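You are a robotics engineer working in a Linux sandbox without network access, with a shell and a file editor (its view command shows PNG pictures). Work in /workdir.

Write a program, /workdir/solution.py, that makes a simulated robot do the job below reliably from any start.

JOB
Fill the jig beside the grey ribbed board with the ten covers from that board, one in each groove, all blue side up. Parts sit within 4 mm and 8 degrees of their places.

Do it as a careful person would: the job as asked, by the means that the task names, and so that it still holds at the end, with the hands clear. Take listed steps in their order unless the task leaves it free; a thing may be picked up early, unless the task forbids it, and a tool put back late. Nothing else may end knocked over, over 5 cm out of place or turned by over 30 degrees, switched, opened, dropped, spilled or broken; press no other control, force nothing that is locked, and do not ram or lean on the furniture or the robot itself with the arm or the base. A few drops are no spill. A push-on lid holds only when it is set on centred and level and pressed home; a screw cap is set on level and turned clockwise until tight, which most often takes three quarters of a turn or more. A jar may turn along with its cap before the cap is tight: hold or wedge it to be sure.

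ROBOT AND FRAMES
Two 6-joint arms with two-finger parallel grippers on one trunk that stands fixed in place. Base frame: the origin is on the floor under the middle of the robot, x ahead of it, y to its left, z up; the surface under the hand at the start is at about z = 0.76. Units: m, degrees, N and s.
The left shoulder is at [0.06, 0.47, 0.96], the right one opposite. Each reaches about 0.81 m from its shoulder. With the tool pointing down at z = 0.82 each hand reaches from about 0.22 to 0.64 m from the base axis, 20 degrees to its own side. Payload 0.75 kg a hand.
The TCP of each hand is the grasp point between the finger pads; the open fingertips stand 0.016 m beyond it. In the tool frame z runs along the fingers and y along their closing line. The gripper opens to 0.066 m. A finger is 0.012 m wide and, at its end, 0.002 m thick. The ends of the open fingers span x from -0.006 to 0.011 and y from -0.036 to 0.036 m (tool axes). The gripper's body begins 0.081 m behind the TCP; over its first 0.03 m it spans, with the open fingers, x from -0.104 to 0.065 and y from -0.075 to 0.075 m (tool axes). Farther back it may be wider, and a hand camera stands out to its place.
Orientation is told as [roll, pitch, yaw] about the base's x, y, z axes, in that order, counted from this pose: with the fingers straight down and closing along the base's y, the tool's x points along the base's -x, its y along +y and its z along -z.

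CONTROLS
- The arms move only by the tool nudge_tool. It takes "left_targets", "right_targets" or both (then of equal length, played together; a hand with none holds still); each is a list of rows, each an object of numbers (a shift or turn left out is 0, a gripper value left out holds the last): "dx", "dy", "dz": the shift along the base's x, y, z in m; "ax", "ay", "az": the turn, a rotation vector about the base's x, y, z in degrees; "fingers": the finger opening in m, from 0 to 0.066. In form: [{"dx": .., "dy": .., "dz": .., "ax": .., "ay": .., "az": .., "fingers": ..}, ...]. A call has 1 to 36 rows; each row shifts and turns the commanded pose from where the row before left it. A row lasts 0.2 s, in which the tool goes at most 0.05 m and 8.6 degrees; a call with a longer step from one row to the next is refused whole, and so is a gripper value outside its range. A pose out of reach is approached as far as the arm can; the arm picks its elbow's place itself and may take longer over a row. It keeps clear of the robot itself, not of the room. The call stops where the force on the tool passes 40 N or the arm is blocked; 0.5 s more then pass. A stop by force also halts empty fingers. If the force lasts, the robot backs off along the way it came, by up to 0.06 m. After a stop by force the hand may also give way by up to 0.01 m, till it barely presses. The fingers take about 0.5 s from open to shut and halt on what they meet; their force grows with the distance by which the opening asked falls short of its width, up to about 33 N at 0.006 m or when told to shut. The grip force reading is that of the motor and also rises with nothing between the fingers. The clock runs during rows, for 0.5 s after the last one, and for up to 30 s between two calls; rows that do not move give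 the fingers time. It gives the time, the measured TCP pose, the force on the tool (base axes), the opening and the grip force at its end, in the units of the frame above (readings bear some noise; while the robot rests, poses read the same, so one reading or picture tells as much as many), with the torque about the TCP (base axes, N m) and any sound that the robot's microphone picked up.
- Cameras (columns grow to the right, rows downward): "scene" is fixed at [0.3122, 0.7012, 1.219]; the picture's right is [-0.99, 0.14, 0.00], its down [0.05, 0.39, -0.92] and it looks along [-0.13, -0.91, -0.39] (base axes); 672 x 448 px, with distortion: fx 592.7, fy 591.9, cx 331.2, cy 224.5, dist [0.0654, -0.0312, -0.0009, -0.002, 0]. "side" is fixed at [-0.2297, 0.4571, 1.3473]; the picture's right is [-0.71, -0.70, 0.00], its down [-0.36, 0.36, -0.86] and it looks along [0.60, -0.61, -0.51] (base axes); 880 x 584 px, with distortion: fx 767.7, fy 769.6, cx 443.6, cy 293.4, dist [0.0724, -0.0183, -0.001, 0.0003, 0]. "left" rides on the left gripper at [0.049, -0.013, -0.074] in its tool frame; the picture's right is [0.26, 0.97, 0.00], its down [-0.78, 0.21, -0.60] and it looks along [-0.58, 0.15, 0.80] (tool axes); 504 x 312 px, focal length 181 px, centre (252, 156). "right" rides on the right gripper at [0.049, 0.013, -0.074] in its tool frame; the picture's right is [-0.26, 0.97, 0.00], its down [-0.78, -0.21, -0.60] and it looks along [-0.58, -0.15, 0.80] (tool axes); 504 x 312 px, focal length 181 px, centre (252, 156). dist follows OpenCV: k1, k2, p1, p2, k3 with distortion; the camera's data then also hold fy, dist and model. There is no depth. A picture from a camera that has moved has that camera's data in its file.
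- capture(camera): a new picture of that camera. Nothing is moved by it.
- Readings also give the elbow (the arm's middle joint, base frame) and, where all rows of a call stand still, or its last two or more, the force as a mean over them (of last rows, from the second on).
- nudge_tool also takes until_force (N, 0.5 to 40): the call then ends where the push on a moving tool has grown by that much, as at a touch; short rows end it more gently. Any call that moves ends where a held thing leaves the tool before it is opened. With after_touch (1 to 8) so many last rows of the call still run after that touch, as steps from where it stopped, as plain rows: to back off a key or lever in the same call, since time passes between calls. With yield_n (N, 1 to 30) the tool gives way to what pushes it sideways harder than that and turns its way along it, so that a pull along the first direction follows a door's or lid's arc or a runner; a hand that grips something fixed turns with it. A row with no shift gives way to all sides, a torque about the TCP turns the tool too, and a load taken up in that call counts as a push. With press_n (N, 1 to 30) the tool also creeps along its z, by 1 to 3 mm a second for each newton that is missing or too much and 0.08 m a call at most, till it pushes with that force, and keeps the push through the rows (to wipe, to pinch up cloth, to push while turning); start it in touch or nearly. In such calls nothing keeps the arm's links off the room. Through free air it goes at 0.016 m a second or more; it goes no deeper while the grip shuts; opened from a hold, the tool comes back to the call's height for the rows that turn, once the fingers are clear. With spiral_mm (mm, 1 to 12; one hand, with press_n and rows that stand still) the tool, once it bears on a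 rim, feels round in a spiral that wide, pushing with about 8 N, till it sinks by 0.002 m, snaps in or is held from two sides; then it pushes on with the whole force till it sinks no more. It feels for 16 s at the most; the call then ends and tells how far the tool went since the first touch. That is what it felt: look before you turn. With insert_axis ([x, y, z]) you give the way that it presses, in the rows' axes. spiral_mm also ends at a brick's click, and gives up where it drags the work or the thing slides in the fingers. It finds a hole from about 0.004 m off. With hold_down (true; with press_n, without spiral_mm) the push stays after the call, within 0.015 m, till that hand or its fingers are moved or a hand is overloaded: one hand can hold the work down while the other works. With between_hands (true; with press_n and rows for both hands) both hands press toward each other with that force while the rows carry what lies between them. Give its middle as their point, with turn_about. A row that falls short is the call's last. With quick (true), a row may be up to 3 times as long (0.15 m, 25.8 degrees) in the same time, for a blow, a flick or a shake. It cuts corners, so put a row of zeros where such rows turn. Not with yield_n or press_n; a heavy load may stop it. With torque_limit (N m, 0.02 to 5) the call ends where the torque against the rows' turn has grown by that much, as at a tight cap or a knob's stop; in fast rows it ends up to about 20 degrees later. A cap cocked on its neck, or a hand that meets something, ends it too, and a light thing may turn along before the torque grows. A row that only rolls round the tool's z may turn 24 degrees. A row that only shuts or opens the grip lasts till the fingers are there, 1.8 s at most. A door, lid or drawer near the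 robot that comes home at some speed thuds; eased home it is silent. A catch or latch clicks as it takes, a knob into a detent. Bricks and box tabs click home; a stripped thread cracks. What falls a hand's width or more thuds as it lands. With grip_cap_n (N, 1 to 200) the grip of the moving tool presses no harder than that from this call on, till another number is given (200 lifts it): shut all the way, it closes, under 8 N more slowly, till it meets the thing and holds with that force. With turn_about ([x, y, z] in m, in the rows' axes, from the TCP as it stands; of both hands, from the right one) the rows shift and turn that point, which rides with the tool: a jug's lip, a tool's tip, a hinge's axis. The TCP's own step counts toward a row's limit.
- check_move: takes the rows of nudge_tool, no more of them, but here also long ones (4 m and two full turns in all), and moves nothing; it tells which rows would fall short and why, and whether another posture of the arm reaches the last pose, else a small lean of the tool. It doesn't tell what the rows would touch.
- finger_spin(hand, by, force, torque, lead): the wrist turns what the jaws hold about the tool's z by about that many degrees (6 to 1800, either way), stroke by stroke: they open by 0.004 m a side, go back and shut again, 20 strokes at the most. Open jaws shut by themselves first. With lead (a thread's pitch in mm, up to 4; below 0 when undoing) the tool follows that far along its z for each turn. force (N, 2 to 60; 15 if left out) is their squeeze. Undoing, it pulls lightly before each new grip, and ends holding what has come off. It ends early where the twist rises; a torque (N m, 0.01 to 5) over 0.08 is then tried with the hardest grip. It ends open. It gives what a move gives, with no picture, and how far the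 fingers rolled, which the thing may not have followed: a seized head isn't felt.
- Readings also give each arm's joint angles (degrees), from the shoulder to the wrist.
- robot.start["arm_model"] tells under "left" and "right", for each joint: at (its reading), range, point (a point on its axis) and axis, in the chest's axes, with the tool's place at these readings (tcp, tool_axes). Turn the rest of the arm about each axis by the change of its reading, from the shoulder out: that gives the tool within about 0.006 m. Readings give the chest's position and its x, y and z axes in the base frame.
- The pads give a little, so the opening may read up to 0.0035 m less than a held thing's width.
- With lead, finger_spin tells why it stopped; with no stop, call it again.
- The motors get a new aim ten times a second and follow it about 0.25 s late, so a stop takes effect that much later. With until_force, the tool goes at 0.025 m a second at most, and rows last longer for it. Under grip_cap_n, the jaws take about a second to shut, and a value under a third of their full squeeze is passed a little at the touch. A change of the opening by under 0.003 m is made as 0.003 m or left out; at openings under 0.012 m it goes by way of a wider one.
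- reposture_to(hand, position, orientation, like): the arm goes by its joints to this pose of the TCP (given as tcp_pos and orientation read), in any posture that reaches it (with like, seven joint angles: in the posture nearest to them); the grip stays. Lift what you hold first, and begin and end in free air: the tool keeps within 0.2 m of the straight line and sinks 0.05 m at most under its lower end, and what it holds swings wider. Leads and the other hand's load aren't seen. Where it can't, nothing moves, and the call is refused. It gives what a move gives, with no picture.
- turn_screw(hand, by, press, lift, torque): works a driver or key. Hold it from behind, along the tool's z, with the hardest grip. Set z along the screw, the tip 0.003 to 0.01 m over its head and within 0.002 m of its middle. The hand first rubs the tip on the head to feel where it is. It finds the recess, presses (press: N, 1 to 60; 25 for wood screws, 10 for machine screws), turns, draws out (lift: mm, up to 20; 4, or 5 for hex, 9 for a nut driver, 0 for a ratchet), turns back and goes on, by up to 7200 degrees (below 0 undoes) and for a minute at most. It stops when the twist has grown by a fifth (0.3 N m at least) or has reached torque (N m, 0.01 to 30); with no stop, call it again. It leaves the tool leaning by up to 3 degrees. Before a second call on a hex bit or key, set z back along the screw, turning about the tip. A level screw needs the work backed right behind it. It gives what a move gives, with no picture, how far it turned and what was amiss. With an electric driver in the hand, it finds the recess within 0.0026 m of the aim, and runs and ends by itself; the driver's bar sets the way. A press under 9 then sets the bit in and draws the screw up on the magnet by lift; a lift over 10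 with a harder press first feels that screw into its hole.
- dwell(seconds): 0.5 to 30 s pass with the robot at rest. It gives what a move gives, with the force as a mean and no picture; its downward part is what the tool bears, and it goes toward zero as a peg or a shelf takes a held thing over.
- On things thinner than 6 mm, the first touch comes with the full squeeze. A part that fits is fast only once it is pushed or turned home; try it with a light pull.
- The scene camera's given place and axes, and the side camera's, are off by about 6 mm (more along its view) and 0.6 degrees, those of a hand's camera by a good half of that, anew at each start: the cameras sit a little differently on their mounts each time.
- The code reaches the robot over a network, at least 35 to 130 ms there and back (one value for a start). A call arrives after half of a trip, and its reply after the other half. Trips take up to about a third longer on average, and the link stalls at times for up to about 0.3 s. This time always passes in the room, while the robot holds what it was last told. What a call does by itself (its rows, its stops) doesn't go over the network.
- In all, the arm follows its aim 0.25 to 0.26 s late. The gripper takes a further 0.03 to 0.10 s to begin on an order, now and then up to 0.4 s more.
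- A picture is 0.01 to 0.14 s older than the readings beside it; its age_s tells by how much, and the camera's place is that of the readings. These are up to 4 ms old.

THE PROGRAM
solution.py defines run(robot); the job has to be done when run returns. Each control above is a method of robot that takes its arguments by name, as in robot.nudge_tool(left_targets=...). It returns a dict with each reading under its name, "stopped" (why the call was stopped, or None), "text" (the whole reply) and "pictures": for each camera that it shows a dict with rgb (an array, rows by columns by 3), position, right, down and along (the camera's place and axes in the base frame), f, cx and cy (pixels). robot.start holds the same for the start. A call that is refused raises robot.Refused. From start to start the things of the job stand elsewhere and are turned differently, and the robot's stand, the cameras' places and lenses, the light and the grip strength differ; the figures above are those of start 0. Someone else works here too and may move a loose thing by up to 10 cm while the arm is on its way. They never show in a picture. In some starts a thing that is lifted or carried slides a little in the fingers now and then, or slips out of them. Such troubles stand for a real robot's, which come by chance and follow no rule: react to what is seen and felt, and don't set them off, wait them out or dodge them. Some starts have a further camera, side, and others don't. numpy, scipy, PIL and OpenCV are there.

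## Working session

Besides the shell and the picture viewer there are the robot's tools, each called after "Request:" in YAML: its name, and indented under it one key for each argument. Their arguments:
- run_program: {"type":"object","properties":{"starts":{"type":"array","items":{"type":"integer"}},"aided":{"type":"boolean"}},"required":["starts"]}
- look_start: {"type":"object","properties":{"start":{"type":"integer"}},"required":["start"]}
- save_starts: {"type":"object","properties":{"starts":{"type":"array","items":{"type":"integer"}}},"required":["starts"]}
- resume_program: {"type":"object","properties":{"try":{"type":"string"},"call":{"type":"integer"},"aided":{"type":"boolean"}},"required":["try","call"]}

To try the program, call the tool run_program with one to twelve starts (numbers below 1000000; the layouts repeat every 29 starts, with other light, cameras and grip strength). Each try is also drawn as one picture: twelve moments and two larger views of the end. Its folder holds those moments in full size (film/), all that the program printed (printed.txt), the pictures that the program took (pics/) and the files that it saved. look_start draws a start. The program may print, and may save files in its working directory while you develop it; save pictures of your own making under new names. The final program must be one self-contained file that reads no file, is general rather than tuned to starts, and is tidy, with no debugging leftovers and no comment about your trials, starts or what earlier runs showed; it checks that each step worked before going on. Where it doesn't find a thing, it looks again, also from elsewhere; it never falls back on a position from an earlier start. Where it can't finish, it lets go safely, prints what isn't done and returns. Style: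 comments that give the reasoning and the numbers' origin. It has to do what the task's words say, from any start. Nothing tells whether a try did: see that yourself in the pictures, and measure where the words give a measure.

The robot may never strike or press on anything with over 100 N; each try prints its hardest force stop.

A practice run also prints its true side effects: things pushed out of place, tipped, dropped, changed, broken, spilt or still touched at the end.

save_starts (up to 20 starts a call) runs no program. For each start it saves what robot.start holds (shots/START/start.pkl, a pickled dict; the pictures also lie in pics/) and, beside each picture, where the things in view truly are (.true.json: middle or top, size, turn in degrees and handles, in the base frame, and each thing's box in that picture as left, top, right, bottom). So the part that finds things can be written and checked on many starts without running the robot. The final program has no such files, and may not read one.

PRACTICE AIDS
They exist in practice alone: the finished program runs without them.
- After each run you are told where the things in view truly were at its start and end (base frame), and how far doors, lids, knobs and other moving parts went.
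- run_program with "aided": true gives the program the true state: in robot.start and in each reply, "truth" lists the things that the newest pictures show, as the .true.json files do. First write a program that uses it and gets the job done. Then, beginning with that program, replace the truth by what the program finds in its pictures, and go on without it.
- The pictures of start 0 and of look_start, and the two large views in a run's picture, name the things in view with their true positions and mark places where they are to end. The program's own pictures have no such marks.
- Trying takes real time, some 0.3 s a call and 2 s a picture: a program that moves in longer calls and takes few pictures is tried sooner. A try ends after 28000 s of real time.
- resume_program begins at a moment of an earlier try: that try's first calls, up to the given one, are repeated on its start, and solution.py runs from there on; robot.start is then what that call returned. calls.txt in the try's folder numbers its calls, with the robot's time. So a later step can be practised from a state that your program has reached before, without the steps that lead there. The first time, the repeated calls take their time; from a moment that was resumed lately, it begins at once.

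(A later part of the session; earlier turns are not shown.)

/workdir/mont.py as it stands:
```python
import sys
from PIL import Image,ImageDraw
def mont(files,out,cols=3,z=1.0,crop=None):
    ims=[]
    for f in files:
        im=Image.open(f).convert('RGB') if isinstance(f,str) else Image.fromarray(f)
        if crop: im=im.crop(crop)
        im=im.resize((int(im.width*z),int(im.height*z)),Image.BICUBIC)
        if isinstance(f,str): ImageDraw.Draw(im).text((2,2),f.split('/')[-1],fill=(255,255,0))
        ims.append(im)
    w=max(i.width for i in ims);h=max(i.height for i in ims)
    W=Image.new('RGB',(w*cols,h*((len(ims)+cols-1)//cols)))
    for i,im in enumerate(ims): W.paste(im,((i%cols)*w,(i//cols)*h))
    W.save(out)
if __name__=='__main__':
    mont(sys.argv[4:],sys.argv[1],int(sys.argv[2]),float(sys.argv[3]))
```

Request:
run_program:
  starts: [105,106,107,108,109,110]
  aided: false

```text
start 105: the program ran to its end; ended at 1280 s after 460 calls; force stops 0; side effects: none; picture: runs/039_start105/film.png
truly, at the start (base frame, m): grooved jig number eight middle [0.448, -0.081, 0.768], turned 24.0 degrees; moulded cover middle [0.306, 0.153, 0.773], turned -87.0 degrees; moulded cover middle [0.305, 0.078, 0.773], turned -86.0 degrees; moulded cover middle [0.345, 0.153, 0.773], turned -93.0 degrees; moulded cover middle [0.344, 0.076, 0.773], turned -89.0 degrees; moulded cover middle [0.384, 0.154, 0.773], turned -89.0 degrees; moulded cover middle [0.383, 0.075, 0.773], turned -85.0 degrees; moulded cover middle [0.423, 0.154, 0.773], turned -91.0 degrees; moulded cover middle [0.422, 0.075, 0.773], turned -84.0 degrees; moulded cover middle [0.462, 0.151, 0.773], turned -97.0 degrees; moulded cover middle [0.461, 0.074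, 0.773], turned -95.0 degrees; ribbed board middle [0.384, 0.115, 0.765], turned -90.0 degrees; hand roller middle [0.56, 0.113, 0.772], turned -90.0 degrees; roller wheel middle [0.56, 0.05, 0.775], turned to 0.4 degrees (shut 0.0, open 360.0); plastic cover middle [0.548, 0.33, 0.776], turned -90.0 degrees; plastic cover middle [0.563, 0.331, 0.776], turned -90.0 degrees
truly, at the end (base frame, m): grooved jig number eight middle [0.448, -0.081, 0.768], turned 24.0 degrees; moulded cover middle [0.432, -0.048, 0.776], turned -156.0 degrees; moulded cover middle [0.445, -0.075, 0.776], turned -156.0 degrees; moulded cover middle [0.427, -0.034, 0.776], turned -156.0 degrees; moulded cover middle [0.475, -0.142, 0.776], turned 24.0 degrees; moulded cover middle [0.422, -0.02, 0.776], turned -156.0 degrees; moulded cover middle [0.451, -0.087, 0.776], turned -156.0 degrees; moulded cover middle [0.464, -0.114, 0.776], turned 24.0 degrees; moulded cover middle [0.439, -0.061, 0.776], turned -156.0 degrees; moulded cover middle [0.47, -0.128, 0.776], turned -156.0 degrees; moulded cover middle [0.456, -0.102, 0.776], turned -157.0 degrees; plastic cover middle [0.548, 0.33, 0.776], turned -90.0 degrees; plastic cover middle [0.563, 0.331, 0.776], turned -90.0 degrees; plastic cover middle [0.549, 0.494, 0.776], turned -94.0 degrees; plastic cover middle [0.578, 0.331, 0.776], turned -90.0 degrees; plastic cover middle [0.563, 0.492, 0.776], turned -94.0 degrees
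truly, parts that move: roller wheel turns from 0 (shut) to 360 (open) degrees: 0.4 at the start, 0.4 to 0.4 on the way, 0.4 at the end; press lever turns from 0 (shut) to 80 (open) degrees: -0 at the start, -0 to -0 on the way, -0 at the end; press ram slides from 0 (shut) to 28 (open) mm: 0 at the start, 0 to 0 on the way, 0 at the end; clear key slides from 0 (shut) to 2 (open) mm: -0 at the start, -0 to -0 on the way, -0 at the end; plus-one key slides from 0 (shut) to 2 (open) mm: -0 at the start, -0 to -0 on the way, -0 at the end
All ten covers lie in the jig, blue side up.

start 106: the program ran to its end; ended at 1386 s after 511 calls; force stops 0; side effects: none; picture: runs/039_start106/film.png
truly, at the start (base frame, m): grooved jig number eight middle [0.414, -0.109, 0.768], turned -32.0 degrees; moulded cover middle [0.294, 0.156, 0.773], turned -83.0 degrees; moulded cover middle [0.298, 0.081, 0.773], turned -82.0 degrees; moulded cover middle [0.333, 0.158, 0.773], turned -89.0 degrees; moulded cover middle [0.337, 0.082, 0.773], turned -86.0 degrees; moulded cover middle [0.372, 0.163, 0.773], turned -85.0 degrees; moulded cover middle [0.376, 0.083, 0.773], turned -82.0 degrees; moulded cover middle [0.411, 0.165, 0.773], turned -88.0 degrees; moulded cover middle [0.415, 0.086, 0.773], turned -80.0 degrees; moulded cover middle [0.45, 0.164, 0.773], turned -93.0 degrees; moulded cover middle [0.454, 0.087, 0.773], turned -92.0 degrees; ribbed board middle [0.374, 0.123, 0.765], turned -87.0 degrees; plastic cover middle [0.548, 0.33, 0.776], turned -90.0 degrees; plastic cover middle [0.563, 0.331, 0.776], turned -90.0 degrees; press lever middle [0.659, -0.17, 1.078], turned to -0.0 degrees (shut 0.0, open 80.0); hand roller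 middle [0.56, 0.113, 0.772], turned -90.0 degrees
truly, at the end (base frame, m): grooved jig number eight middle [0.414, -0.109, 0.768], turned -32.0 degrees; moulded cover middle [0.45, -0.053, 0.776], turned -32.0 degrees; moulded cover middle [0.378, -0.166, 0.776], turned 149.0 degrees; moulded cover middle [0.442, -0.065, 0.776], turned -32.0 degrees; moulded cover middle [0.425, -0.089, 0.776], turned 148.0 degrees; moulded cover middle [0.435, -0.078, 0.776], turned -32.0 degrees; moulded cover middle [0.388, -0.153, 0.776], turned 149.0 degrees; moulded cover middle [0.417, -0.102, 0.776], turned 148.0 degrees; moulded cover middle [0.396, -0.141, 0.776], turned 148.0 degrees; moulded cover middle [0.401, -0.128, 0.776], turned 148.0 degrees; moulded cover middle [0.409, -0.114, 0.776], turned 148.0 degrees; plastic cover middle [0.548, 0.33, 0.776], turned -90.0 degrees; plastic cover middle [0.563, 0.331, 0.776], turned -90.0 degrees; plastic cover middle [0.549, 0.494, 0.776], turned -94.0 degrees; plastic cover middle [0.578, 0.331, 0.776], turned -90.0 degrees; ribbed board middle [0.374, 0.123, 0.765], turned -87.0 degrees
truly, parts that move: press lever turns from 0 (shut) to 80 (open) degrees: -0 at the start, -0 to -0 on the way, -0 at the end; roller wheel turns from 0 (shut) to 360 (open) degrees: 0.4 at the start, 0.4 to 0.4 on the way, 0.4 at the end; press ram slides from 0 (shut) to 28 (open) mm: 0 at the start, 0 to 0 on the way, 0 at the end; plus-one key slides from 0 (shut) to 2 (open) mm: -0 at the start, -0 to -0 on the way, -0 at the end
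Setback: a cover may not lie level in its groove.
Setback: the jig isn't where it was.
Setback: the jig isn't where it was.
All ten covers lie in the jig, blue side up.

start 107: the program ran to its end; ended at 706 s after 311 calls; force stops 0; side effects: none; picture: runs/039_start107/film.png
truly, at the start (base frame, m): grooved jig number eight middle [0.341, -0.199, 0.768], turned -76.0 degrees; moulded cover middle [0.267, 0.011, 0.773], turned -90.0 degrees; moulded cover middle [0.262, -0.064, 0.773], turned -89.0 degrees; moulded cover middle [0.306, 0.009, 0.773], turned -95.0 degrees; moulded cover middle [0.301, -0.068, 0.773], turned -92.0 degrees; moulded cover middle [0.345, 0.009, 0.773], turned -92.0 degrees; moulded cover middle [0.34, -0.071, 0.773], turned -88.0 degrees; moulded cover middle [0.384, 0.007, 0.773], turned -94.0 degrees; moulded cover middle [0.379, -0.072, 0.773], turned -87.0 degrees; moulded cover middle [0.422, 0.002, 0.773], turned -99.0 degrees; moulded cover middle [0.418, -0.075, 0.773], turned -98.0 degrees; press lever middle [0.609, -0.27, 1.078], turned to -0.0 degrees (shut 0.0, open 80.0); ribbed board middle [0.342, -0.031, 0.765], turned -93.0 degrees; hand roller middle [0.51, 0.013, 0.772], turned -90.0 degrees; press ram middle [0.62, -0.23, 0.875], slid to 0.0 (shut 0.0, open 0.028); roller wheel middle [0.51, -0.05, 0.775], turned to 0.4 degrees (shut 0.0, open 360.0)
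truly, at the end (base frame, m): grooved jig number eight middle [0.341, -0.199, 0.768], turned -76.0 degrees; moulded cover middle [0.32, -0.204, 0.776], turned -75.0 degrees; moulded cover middle [0.277, -0.215, 0.776], turned -76.0 degrees; moulded cover middle [0.348, -0.196, 0.776], turned -76.0 degrees; moulded cover middle [0.406, -0.183, 0.776], turned -76.0 degrees; moulded cover middle [0.363, -0.194, 0.776], turned -75.0 degrees; moulded cover middle [0.291, -0.211, 0.776], turned -76.0 degrees; moulded cover middle [0.392, -0.186, 0.776], turned -75.0 degrees; moulded cover middle [0.305, -0.207, 0.776], turned -76.0 degrees; moulded cover middle [0.377, -0.189, 0.776], turned -76.0 degrees; moulded cover middle [0.334, -0.201, 0.776], turned -76.0 degrees; press lever middle [0.609, -0.27, 1.078], turned to -0.0 degrees (shut 0.0, open 80.0); plastic cover middle [0.513, 0.392, 0.776], turned -94.0 degrees; plastic cover middle [0.498, 0.23, 0.776], turned -90.0 degrees; plastic cover middle [0.513, 0.231, 0.776], turned -90.0 degrees; plastic cover middle [0.572, 0.388, 0.776], turned -94.0 degrees
truly, parts that move: press lever turns from 0 (shut) to 80 (open) degrees: -0 at the start, -0 to -0 on the way, -0 at the end; press ram slides from 0 (shut) to 28 (open) mm: 0 at the start, 0 to 0 on the way, 0 at the end; roller wheel turns from 0 (shut) to 360 (open) degrees: 0.4 at the start, 0.4 to 0.4 on the way, 0.4 at the end; clear key slides from 0 (shut) to 2 (open) mm: -0 at the start, -0 to -0 on the way, -0 at the end; plus-one key slides from 0 (shut) to 2 (open) mm: -0 at the start, -0 to -0 on the way, -0 at the end
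All ten covers lie in the jig, blue side up.

start 108: the program ran to its end; ended at 939 s after 376 calls; force stops 0; side effects: none; picture: runs/039_start108/film.png
truly, at the start (base frame, m): grooved jig number eight middle [0.364, -0.137, 0.768], turned -76.0 degrees; moulded cover middle [0.253, 0.148, 0.773], turned -90.0 degrees; moulded cover middle [0.248, 0.073, 0.773], turned -89.0 degrees; moulded cover middle [0.292, 0.146, 0.773], turned -96.0 degrees; moulded cover middle [0.287, 0.069, 0.773], turned -92.0 degrees; moulded cover middle [0.331, 0.145, 0.773], turned -92.0 degrees; moulded cover middle [0.325, 0.066, 0.773], turned -89.0 degrees; moulded cover middle [0.37, 0.143, 0.773], turned -95.0 degrees; moulded cover middle [0.364, 0.064, 0.773], turned -87.0 degrees; moulded cover middle [0.408, 0.138, 0.773], turned -100.0 degrees; moulded cover middle [0.403, 0.061, 0.773], turned -99.0 degrees; press lever middle [0.609, -0.22, 1.078], turned to -0.0 degrees (shut 0.0, open 80.0); ribbed board middle [0.328, 0.106, 0.765], turned -94.0 degrees; plastic cover middle [0.498, 0.28, 0.776], turned -90.0 degrees; plastic cover middle [0.513, 0.281, 0.776], turned -90.0 degrees; plastic cover middle [0.528, 0.28, 0.776], turned -90.0 degrees
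truly, at the end (base frame, m): grooved jig number eight middle [0.364, -0.137, 0.768], turned -76.0 degrees; moulded cover middle [0.357, -0.139, 0.776], turned -76.0 degrees; moulded cover middle [0.3, -0.155, 0.776], turned -76.0 degrees; moulded cover middle [0.371, -0.133, 0.776], turned -76.0 degrees; moulded cover middle [0.428, -0.121, 0.776], turned -76.0 degrees; moulded cover middle [0.385, -0.131, 0.776], turned -76.0 degrees; moulded cover middle [0.314, -0.15, 0.776], turned -77.0 degrees; moulded cover middle [0.415, -0.126, 0.776], turned -76.0 degrees; moulded cover middle [0.328, -0.145, 0.776], turned -75.0 degrees; moulded cover middle [0.4, -0.128, 0.776], turned -76.0 degrees; moulded cover middle [0.343, -0.141, 0.776], turned -76.0 degrees; plastic cover middle [0.498, 0.28, 0.776], turned -90.0 degrees; press lever middle [0.609, -0.22, 1.078], turned to -0.0 degrees (shut 0.0, open 80.0); plastic cover middle [0.513, 0.281, 0.776], turned -90.0 degrees; plastic cover middle [0.528, 0.28, 0.776], turned -90.0 degrees; plastic cover middle [0.543, 0.28, 0.776], turned -90.0 degrees
truly, parts that move: press lever turns from 0 (shut) to 80 (open) degrees: -0 at the start, -0 to -0 on the way, -0 at the end; roller wheel turns from 0 (shut) to 360 (open) degrees: 0.4 at the start, 0.4 to 0.4 on the way, 0.4 at the end; press ram slides from 0 (shut) to 28 (open) mm: 0 at the start, 0 to 0 on the way, 0 at the end; clear key slides from 0 (shut) to 2 (open) mm: -0 at the start, -0 to -0 on the way, -0 at the end; plus-one key slides from 0 (shut) to 2 (open) mm: -0 at the start, -0 to -0 on the way, -0 at the end
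All ten covers lie in the jig, blue side up.

start 109: the program ran to its end; ended at 2898 s after 1026 calls; force stops 0; side effects: none; picture: runs/039_start109/film.png
truly, at the start (base frame, m): grooved jig number eight middle [0.427, -0.105, 0.768], turned 135.0 degrees; moulded cover middle [0.338, 0.134, 0.773], turned -91.0 degrees; moulded cover middle [0.332, 0.059, 0.773], turned -90.0 degrees; moulded cover middle [0.377, 0.131, 0.773], turned -97.0 degrees; moulded cover middle [0.371, 0.055, 0.773], turned -93.0 degrees; moulded cover middle [0.416, 0.13, 0.773], turned -93.0 degrees; moulded cover middle [0.409, 0.051, 0.773], turned -89.0 degrees; moulded cover middle [0.455, 0.127, 0.773], turned -95.0 degrees; moulded cover middle [0.448, 0.048, 0.773], turned -88.0 degrees; moulded cover middle [0.493, 0.122, 0.773], turned -101.0 degrees; moulded cover middle [0.487, 0.045, 0.773], turned -99.0 degrees; ribbed board middle [0.413, 0.091, 0.765], turned -94.0 degrees; press lever middle [0.659, -0.17, 1.078], turned to -0.0 degrees (shut 0.0, open 80.0); roller wheel middle [0.56, 0.05, 0.775], turned to 0.4 degrees (shut 0.0, open 360.0); press ram middle [0.67, -0.13, 0.875], slid to 0.0 (shut 0.0, open 0.028); hand roller middle [0.56, 0.112, 0.772], turned -90.0 degrees
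truly, at the end (base frame, m): grooved jig number eight middle [0.427, -0.105, 0.768], turned 135.0 degrees; moulded cover middle [0.338, 0.134, 0.773], turned -91.0 degrees; moulded cover middle [0.377, -0.154, 0.777], turned -45.0 degrees; moulded cover middle [0.377, 0.131, 0.773], turned -97.0 degrees; moulded cover middle [0.371, 0.055, 0.773], turned -93.0 degrees; moulded cover middle [0.416, 0.13, 0.773], turned -93.0 degrees; moulded cover middle [0.388, -0.145, 0.777], turned -45.0 degrees; moulded cover middle [0.455, 0.127, 0.773], turned -95.0 degrees; moulded cover middle [0.448, 0.048, 0.773], turned -88.0 degrees; moulded cover middle [0.493, 0.122, 0.773], turned -101.0 degrees; moulded cover middle [0.487, 0.045, 0.773], turned -99.0 degrees; press lever middle [0.659, -0.17, 1.078], turned to -0.0 degrees (shut 0.0, open 80.0)
truly, parts that move: press lever turns from 0 (shut) to 80 (open) degrees: -0 at the start, -0 to -0 on the way, -0 at the end; roller wheel turns from 0 (shut) to 360 (open) degrees: 0.4 at the start, 0.4 to 0.4 on the way, 0.4 at the end; press ram slides from 0 (shut) to 28 (open) mm: 0 at the start, 0 to 0 on the way, 0 at the end; clear key slides from 0 (shut) to 2 (open) mm: -0 at the start, -0 to -0 on the way, -0 at the end; plus-one key slides from 0 (shut) to 2 (open) mm: -0 at the start, -0 to -0 on the way, -0 at the end
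Setback: the right hand has lost its cover.
Setback: the jig isn't to be seen from close above.
Setback: the jig isn't to be seen from close above.
Setback: the jig isn't to be seen from close above.
Setback: the jig isn't to be seen from close above.
Setback: the jig isn't to be seen from close above.
Setback: the jig isn't to be seen from close above.
Setback: the jig isn't to be seen from close above.
Setback: the jig isn't to be seen from close above.
Setback: the jig isn't to be seen from close above.
Setback: the jig isn't to be seen from close above.
Setback: the jig isn't to be seen from close above.
Setback: the jig isn't to be seen from close above.
Setback: the jig isn't to be seen from close above.
Setback: the jig isn't to be seen from close above.
Setback: the jig isn't to be seen from close above.
Setback: the jig isn't to be seen from close above.
Setback: the jig isn't to be seen from close above.
Setback: the jig isn't to be seen from close above.
Setback: the jig isn't to be seen from close above.
Setback: the jig isn't to be seen from close above.
Setback: the jig isn't to be seen from close above.
Setback: the jig isn't to be seen from close above.
Setback: the jig isn't to be seen from close above.
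Setback: the jig isn't to be seen from close above.
Setback: the jig isn't to be seen from close above.
Setback: the jig isn't to be seen from close above.
Setback: the jig isn't to be seen from close above.
Setback: the jig isn't to be seen from close above.
Setback: the jig isn't to be seen from close above.
Setback: the jig isn't to be seen from close above.
Setback: the jig isn't to be seen from close above.
Setback: the jig isn't to be seen from close above.
Setback: the jig isn't to be seen from close above.
Setback: the jig isn't to be seen from close above.
Setback: the jig isn't to be seen from close above.
Setback: the jig isn't to be seen from close above.
Setback: the jig isn't to be seen from close above.
Setback: the jig isn't to be seen from close above.
Setback: the jig isn't to be seen from close above.
Not done: groove 3 has no cover with its blue side up; groove 4 has no cover with its blue side up; groove 5 has no cover with its blue side up; groove 6 has no cover with its blue side up; groove 7 has no cover with its blue side up; groove 8 has no cover with its blue side up; groove 9 has no cover with its blue side up; groove 10 has no cover with its blue side up.

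start 110: the program ran to its end; ended at 843 s after 330 calls; force stops 0; side effects: none; picture: runs/039_start110/film.png
truly, at the start (base frame, m): grooved jig number eight middle [0.391, -0.173, 0.768], turned -14.0 degrees; moulded cover middle [0.284, 0.158, 0.773], turned -107.0 degrees; moulded cover middle [0.258, 0.088, 0.773], turned -106.0 degrees; moulded cover middle [0.321, 0.145, 0.773], turned -113.0 degrees; moulded cover middle [0.294, 0.073, 0.773], turned -109.0 degrees; moulded cover middle [0.358, 0.133, 0.773], turned -109.0 degrees; moulded cover middle [0.33, 0.058, 0.773], turned -106.0 degrees; moulded cover middle [0.395, 0.119, 0.773], turned -112.0 degrees; moulded cover middle [0.367, 0.045, 0.773], turned -104.0 degrees; moulded cover middle [0.43, 0.103, 0.773], turned -117.0 degrees; moulded cover middle [0.403, 0.031, 0.773], turned -115.0 degrees; ribbed board middle [0.344, 0.096, 0.765], turned -111.0 degrees; press lever middle [0.609, -0.22, 1.078], turned to -0.0 degrees (shut 0.0, open 80.0); hand roller middle [0.51, 0.062, 0.772], turned -90.0 degrees; plastic cover middle [0.498, 0.28, 0.776], turned -90.0 degrees; press ram middle [0.62, -0.18, 0.875], slid to 0.0 (shut 0.0, open 0.028)
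truly, at the end (base frame, m): grooved jig number eight middle [0.391, -0.173, 0.768], turned -14.0 degrees; moulded cover middle [0.388, -0.18, 0.776], turned 166.0 degrees; moulded cover middle [0.377, -0.223, 0.776], turned 167.0 degrees; moulded cover middle [0.392, -0.165, 0.776], turned 167.0 degrees; moulded cover middle [0.401, -0.122, 0.776], turned 166.0 degrees; moulded cover middle [0.398, -0.152, 0.776], turned 166.0 degrees; moulded cover middle [0.377, -0.238, 0.776], turned 166.0 degrees; moulded cover middle [0.407, -0.108, 0.776], turned 166.0 degrees; moulded cover middle [0.383, -0.209, 0.776], turned 166.0 degrees; moulded cover middle [0.399, -0.136, 0.776], turned 166.0 degrees; moulded cover middle [0.385, -0.195, 0.776], turned 166.0 degrees; plastic cover middle [0.499, 0.444, 0.776], turned -94.0 degrees; press lever middle [0.609, -0.22, 1.078], turned to -0.0 degrees (shut 0.0, open 80.0); plastic cover middle [0.498, 0.28, 0.776], turned -90.0 degrees; plastic cover middle [0.513, 0.442, 0.776], turned -94.0 degrees; plastic cover middle [0.513, 0.281, 0.776], turned -90.0 degrees
truly, parts that move: press lever turns from 0 (shut) to 80 (open) degrees: -0 at the start, -0 to -0 on the way, -0 at the end; press ram slides from 0 (shut) to 28 (open) mm: 0 at the start, 0 to 0 on the way, 0 at the end; roller wheel turns from 0 (shut) to 360 (open) degrees: 0.4 at the start, 0.4 to 0.4 on the way, 0.4 at the end; clear key slides from 0 (shut) to 2 (open) mm: -0 at the start, -0 to -0 on the way, -0 at the end; plus-one key slides from 0 (shut) to 2 (open) mm: -0 at the start, -0 to -0 on the way, -0 at the end
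All ten covers lie in the jig, blue side up.
```

```bash
cd /workdir && ls && cat fv.py && cat xf.py && ls runs 2>/dev/null | tail -20
```

```text
a1.py
a2.py
a3.py
a4.py
a5.py
a6.py
b1.py
b10.py
b2.pkl
b2.py
b3.py
b4.py
b5.py
b6.pkl
b6.py
b7.py
b8.py
b9.py
base.py
build.py
c2.py
crop.py
d1.py
d2.py
d3.py
ds
ds1.txt
ds2.txt
dv.py
e1.py
e2.py
e3.py
e4.py
e5.py
e6.py
e7.py
ed.py
f1.py
fv.py
g1.py
g1_015_start1.pkl
g1_015_start5.pkl
g2.py
g3.py
h1.py
inj.py
jigset.pkl
k1.py
k2.py
k3.py
k4.py
k5.py
k6.py
k7.py
k8.py
k9.py
kin.py
ld.py
lg.py
m1.py
m10.py
m11.py
m12.py
m13.py
m14.py
m15.py
m16.py
m17.py
m18.py
m19.py
m2.py
m20.py
m21.py
m22.py
m23.py
m24.py
m25.py
m26.py
m27.py
m28.py
m29.py
m3.py
m30.py
m31.py
m32.py
m33.py
m34.py
m35.py
m36.py
m37.py
m38.py
m39.py
m4.py
m40.py
m41.py
m42.py
m43.py
m44.py
m45.py
m5.py
m6.py
m7.py
m8.py
m9.py
mont.py
pics
plot.py
pr.py
pv.py
rect.py
resume.py
rolls.npy
runs
shots
sm.py
solution.py
src
src_015
src_019
src_023
src_025
src_029
src_031
src_032
src_039
start0
tab.py
th.py
tj.py
tr.py
truth.py
v
vis0.py
vis1.py
vis2.py
x1.py
x10.py
x11.py
x12.py
x13.py
x14.py
x15.py
x2.py
x20.py
x3.py
x4.py
x5.py
x6.py
x8.py
x9.py
xf.py
xr.py
"""fv.py RUN [before after]: for a final-build try, the pictures just before and after each setback; fv.py RUN c n1 n2..: by call"""
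import sys,glob,cv2
from mont import mont
run=sys.argv[1]
calls=[l.split() for l in open(f'runs/{run}/calls.txt') if l[0].isdigit()]
pics=[f for f in sorted(glob.glob(f'runs/{run}/pics/*.png'),key=lambda f:int(f.split('/')[-1].split('_')[0])) if '/000_' not in f]
caps=[int(c[0]) for c in calls if c[-1]=='capture']
print(len(caps),len(pics))
sb=[l.strip() for l in open(f'runs/{run}/printed.txt') if l.startswith('Setback')]
dw=[int(c[0]) for c in calls if c[-1]=='dwell']
for d,s in zip(dw,sb): print(d,s)
def im(k):
    i=cv2.imread(pics[k])[...,::-1].copy(); cv2.putText(i,str(caps[k]),(3,16),0,.6,(255,255,0),2); return i
if len(sys.argv)>2 and sys.argv[2]=='c':
    ks=[k for k,c in enumerate(caps) if int(sys.argv[3])<=c<=int(sys.argv[4])]
    mont([im(k) for k in ks],'v/pv.png',cols=3 if len(ks)>4 else 2,z=1 if len(ks)>4 else 1.5)
elif dw:
    ks=[]
    for d in dw[:int(sys.argv[2]) if len(sys.argv)>2 else 6]:
        k=sum(c<d for c in caps); ks+=[k-2,k-1,min(k,len(caps)-1)]
    mont([im(k) for k in ks],'v/pv.png',cols=3,z=1)

def resumed_job(robot):
    """Development only: a Job for a resumed final-build try."""
    import json, glob
    now = robot.start
    robot.start = _pk.load(open(f'/workdir/shots/{START}/start.pkl', 'rb'))
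    job = Job(robot)
    for arm in job.arms:
        arm.read(now); arm.take_over()
    for f in glob.glob(f'/workdir/shots/{START}/pics/*.true.json'):
        d = json.load(open(f))
        for t in (d if isinstance(d, list) else d['things']):
            c = t.get('centre') or t.get('middle')
            if 'number eight' in t['name']: job.jig = pose((*c[:2], JIG_TOP), (0, 0, t['yaw'] * DEG))
            if t['name'] == 'ribbed board' and c[1] < .3: job.board = pose((*c[:2], BOARD_TOP), (0, 0, t['yaw'] * DEG))
    job.left.inland = job.right.inland = np.clip(job.board[0, 3] + 0.03, 0.35, 0.46)
    return job
def _run(robot):
    resumed_job(robot).work()
032_start64
032_start65
032_start66
032_start67
032_start68
033_start64
034_start66
035_start68
036_start100
036_start101
036_start102
036_start103
036_start104
038_start100
039_start105
039_start106
039_start107
039_start108
039_start109
039_start110
```

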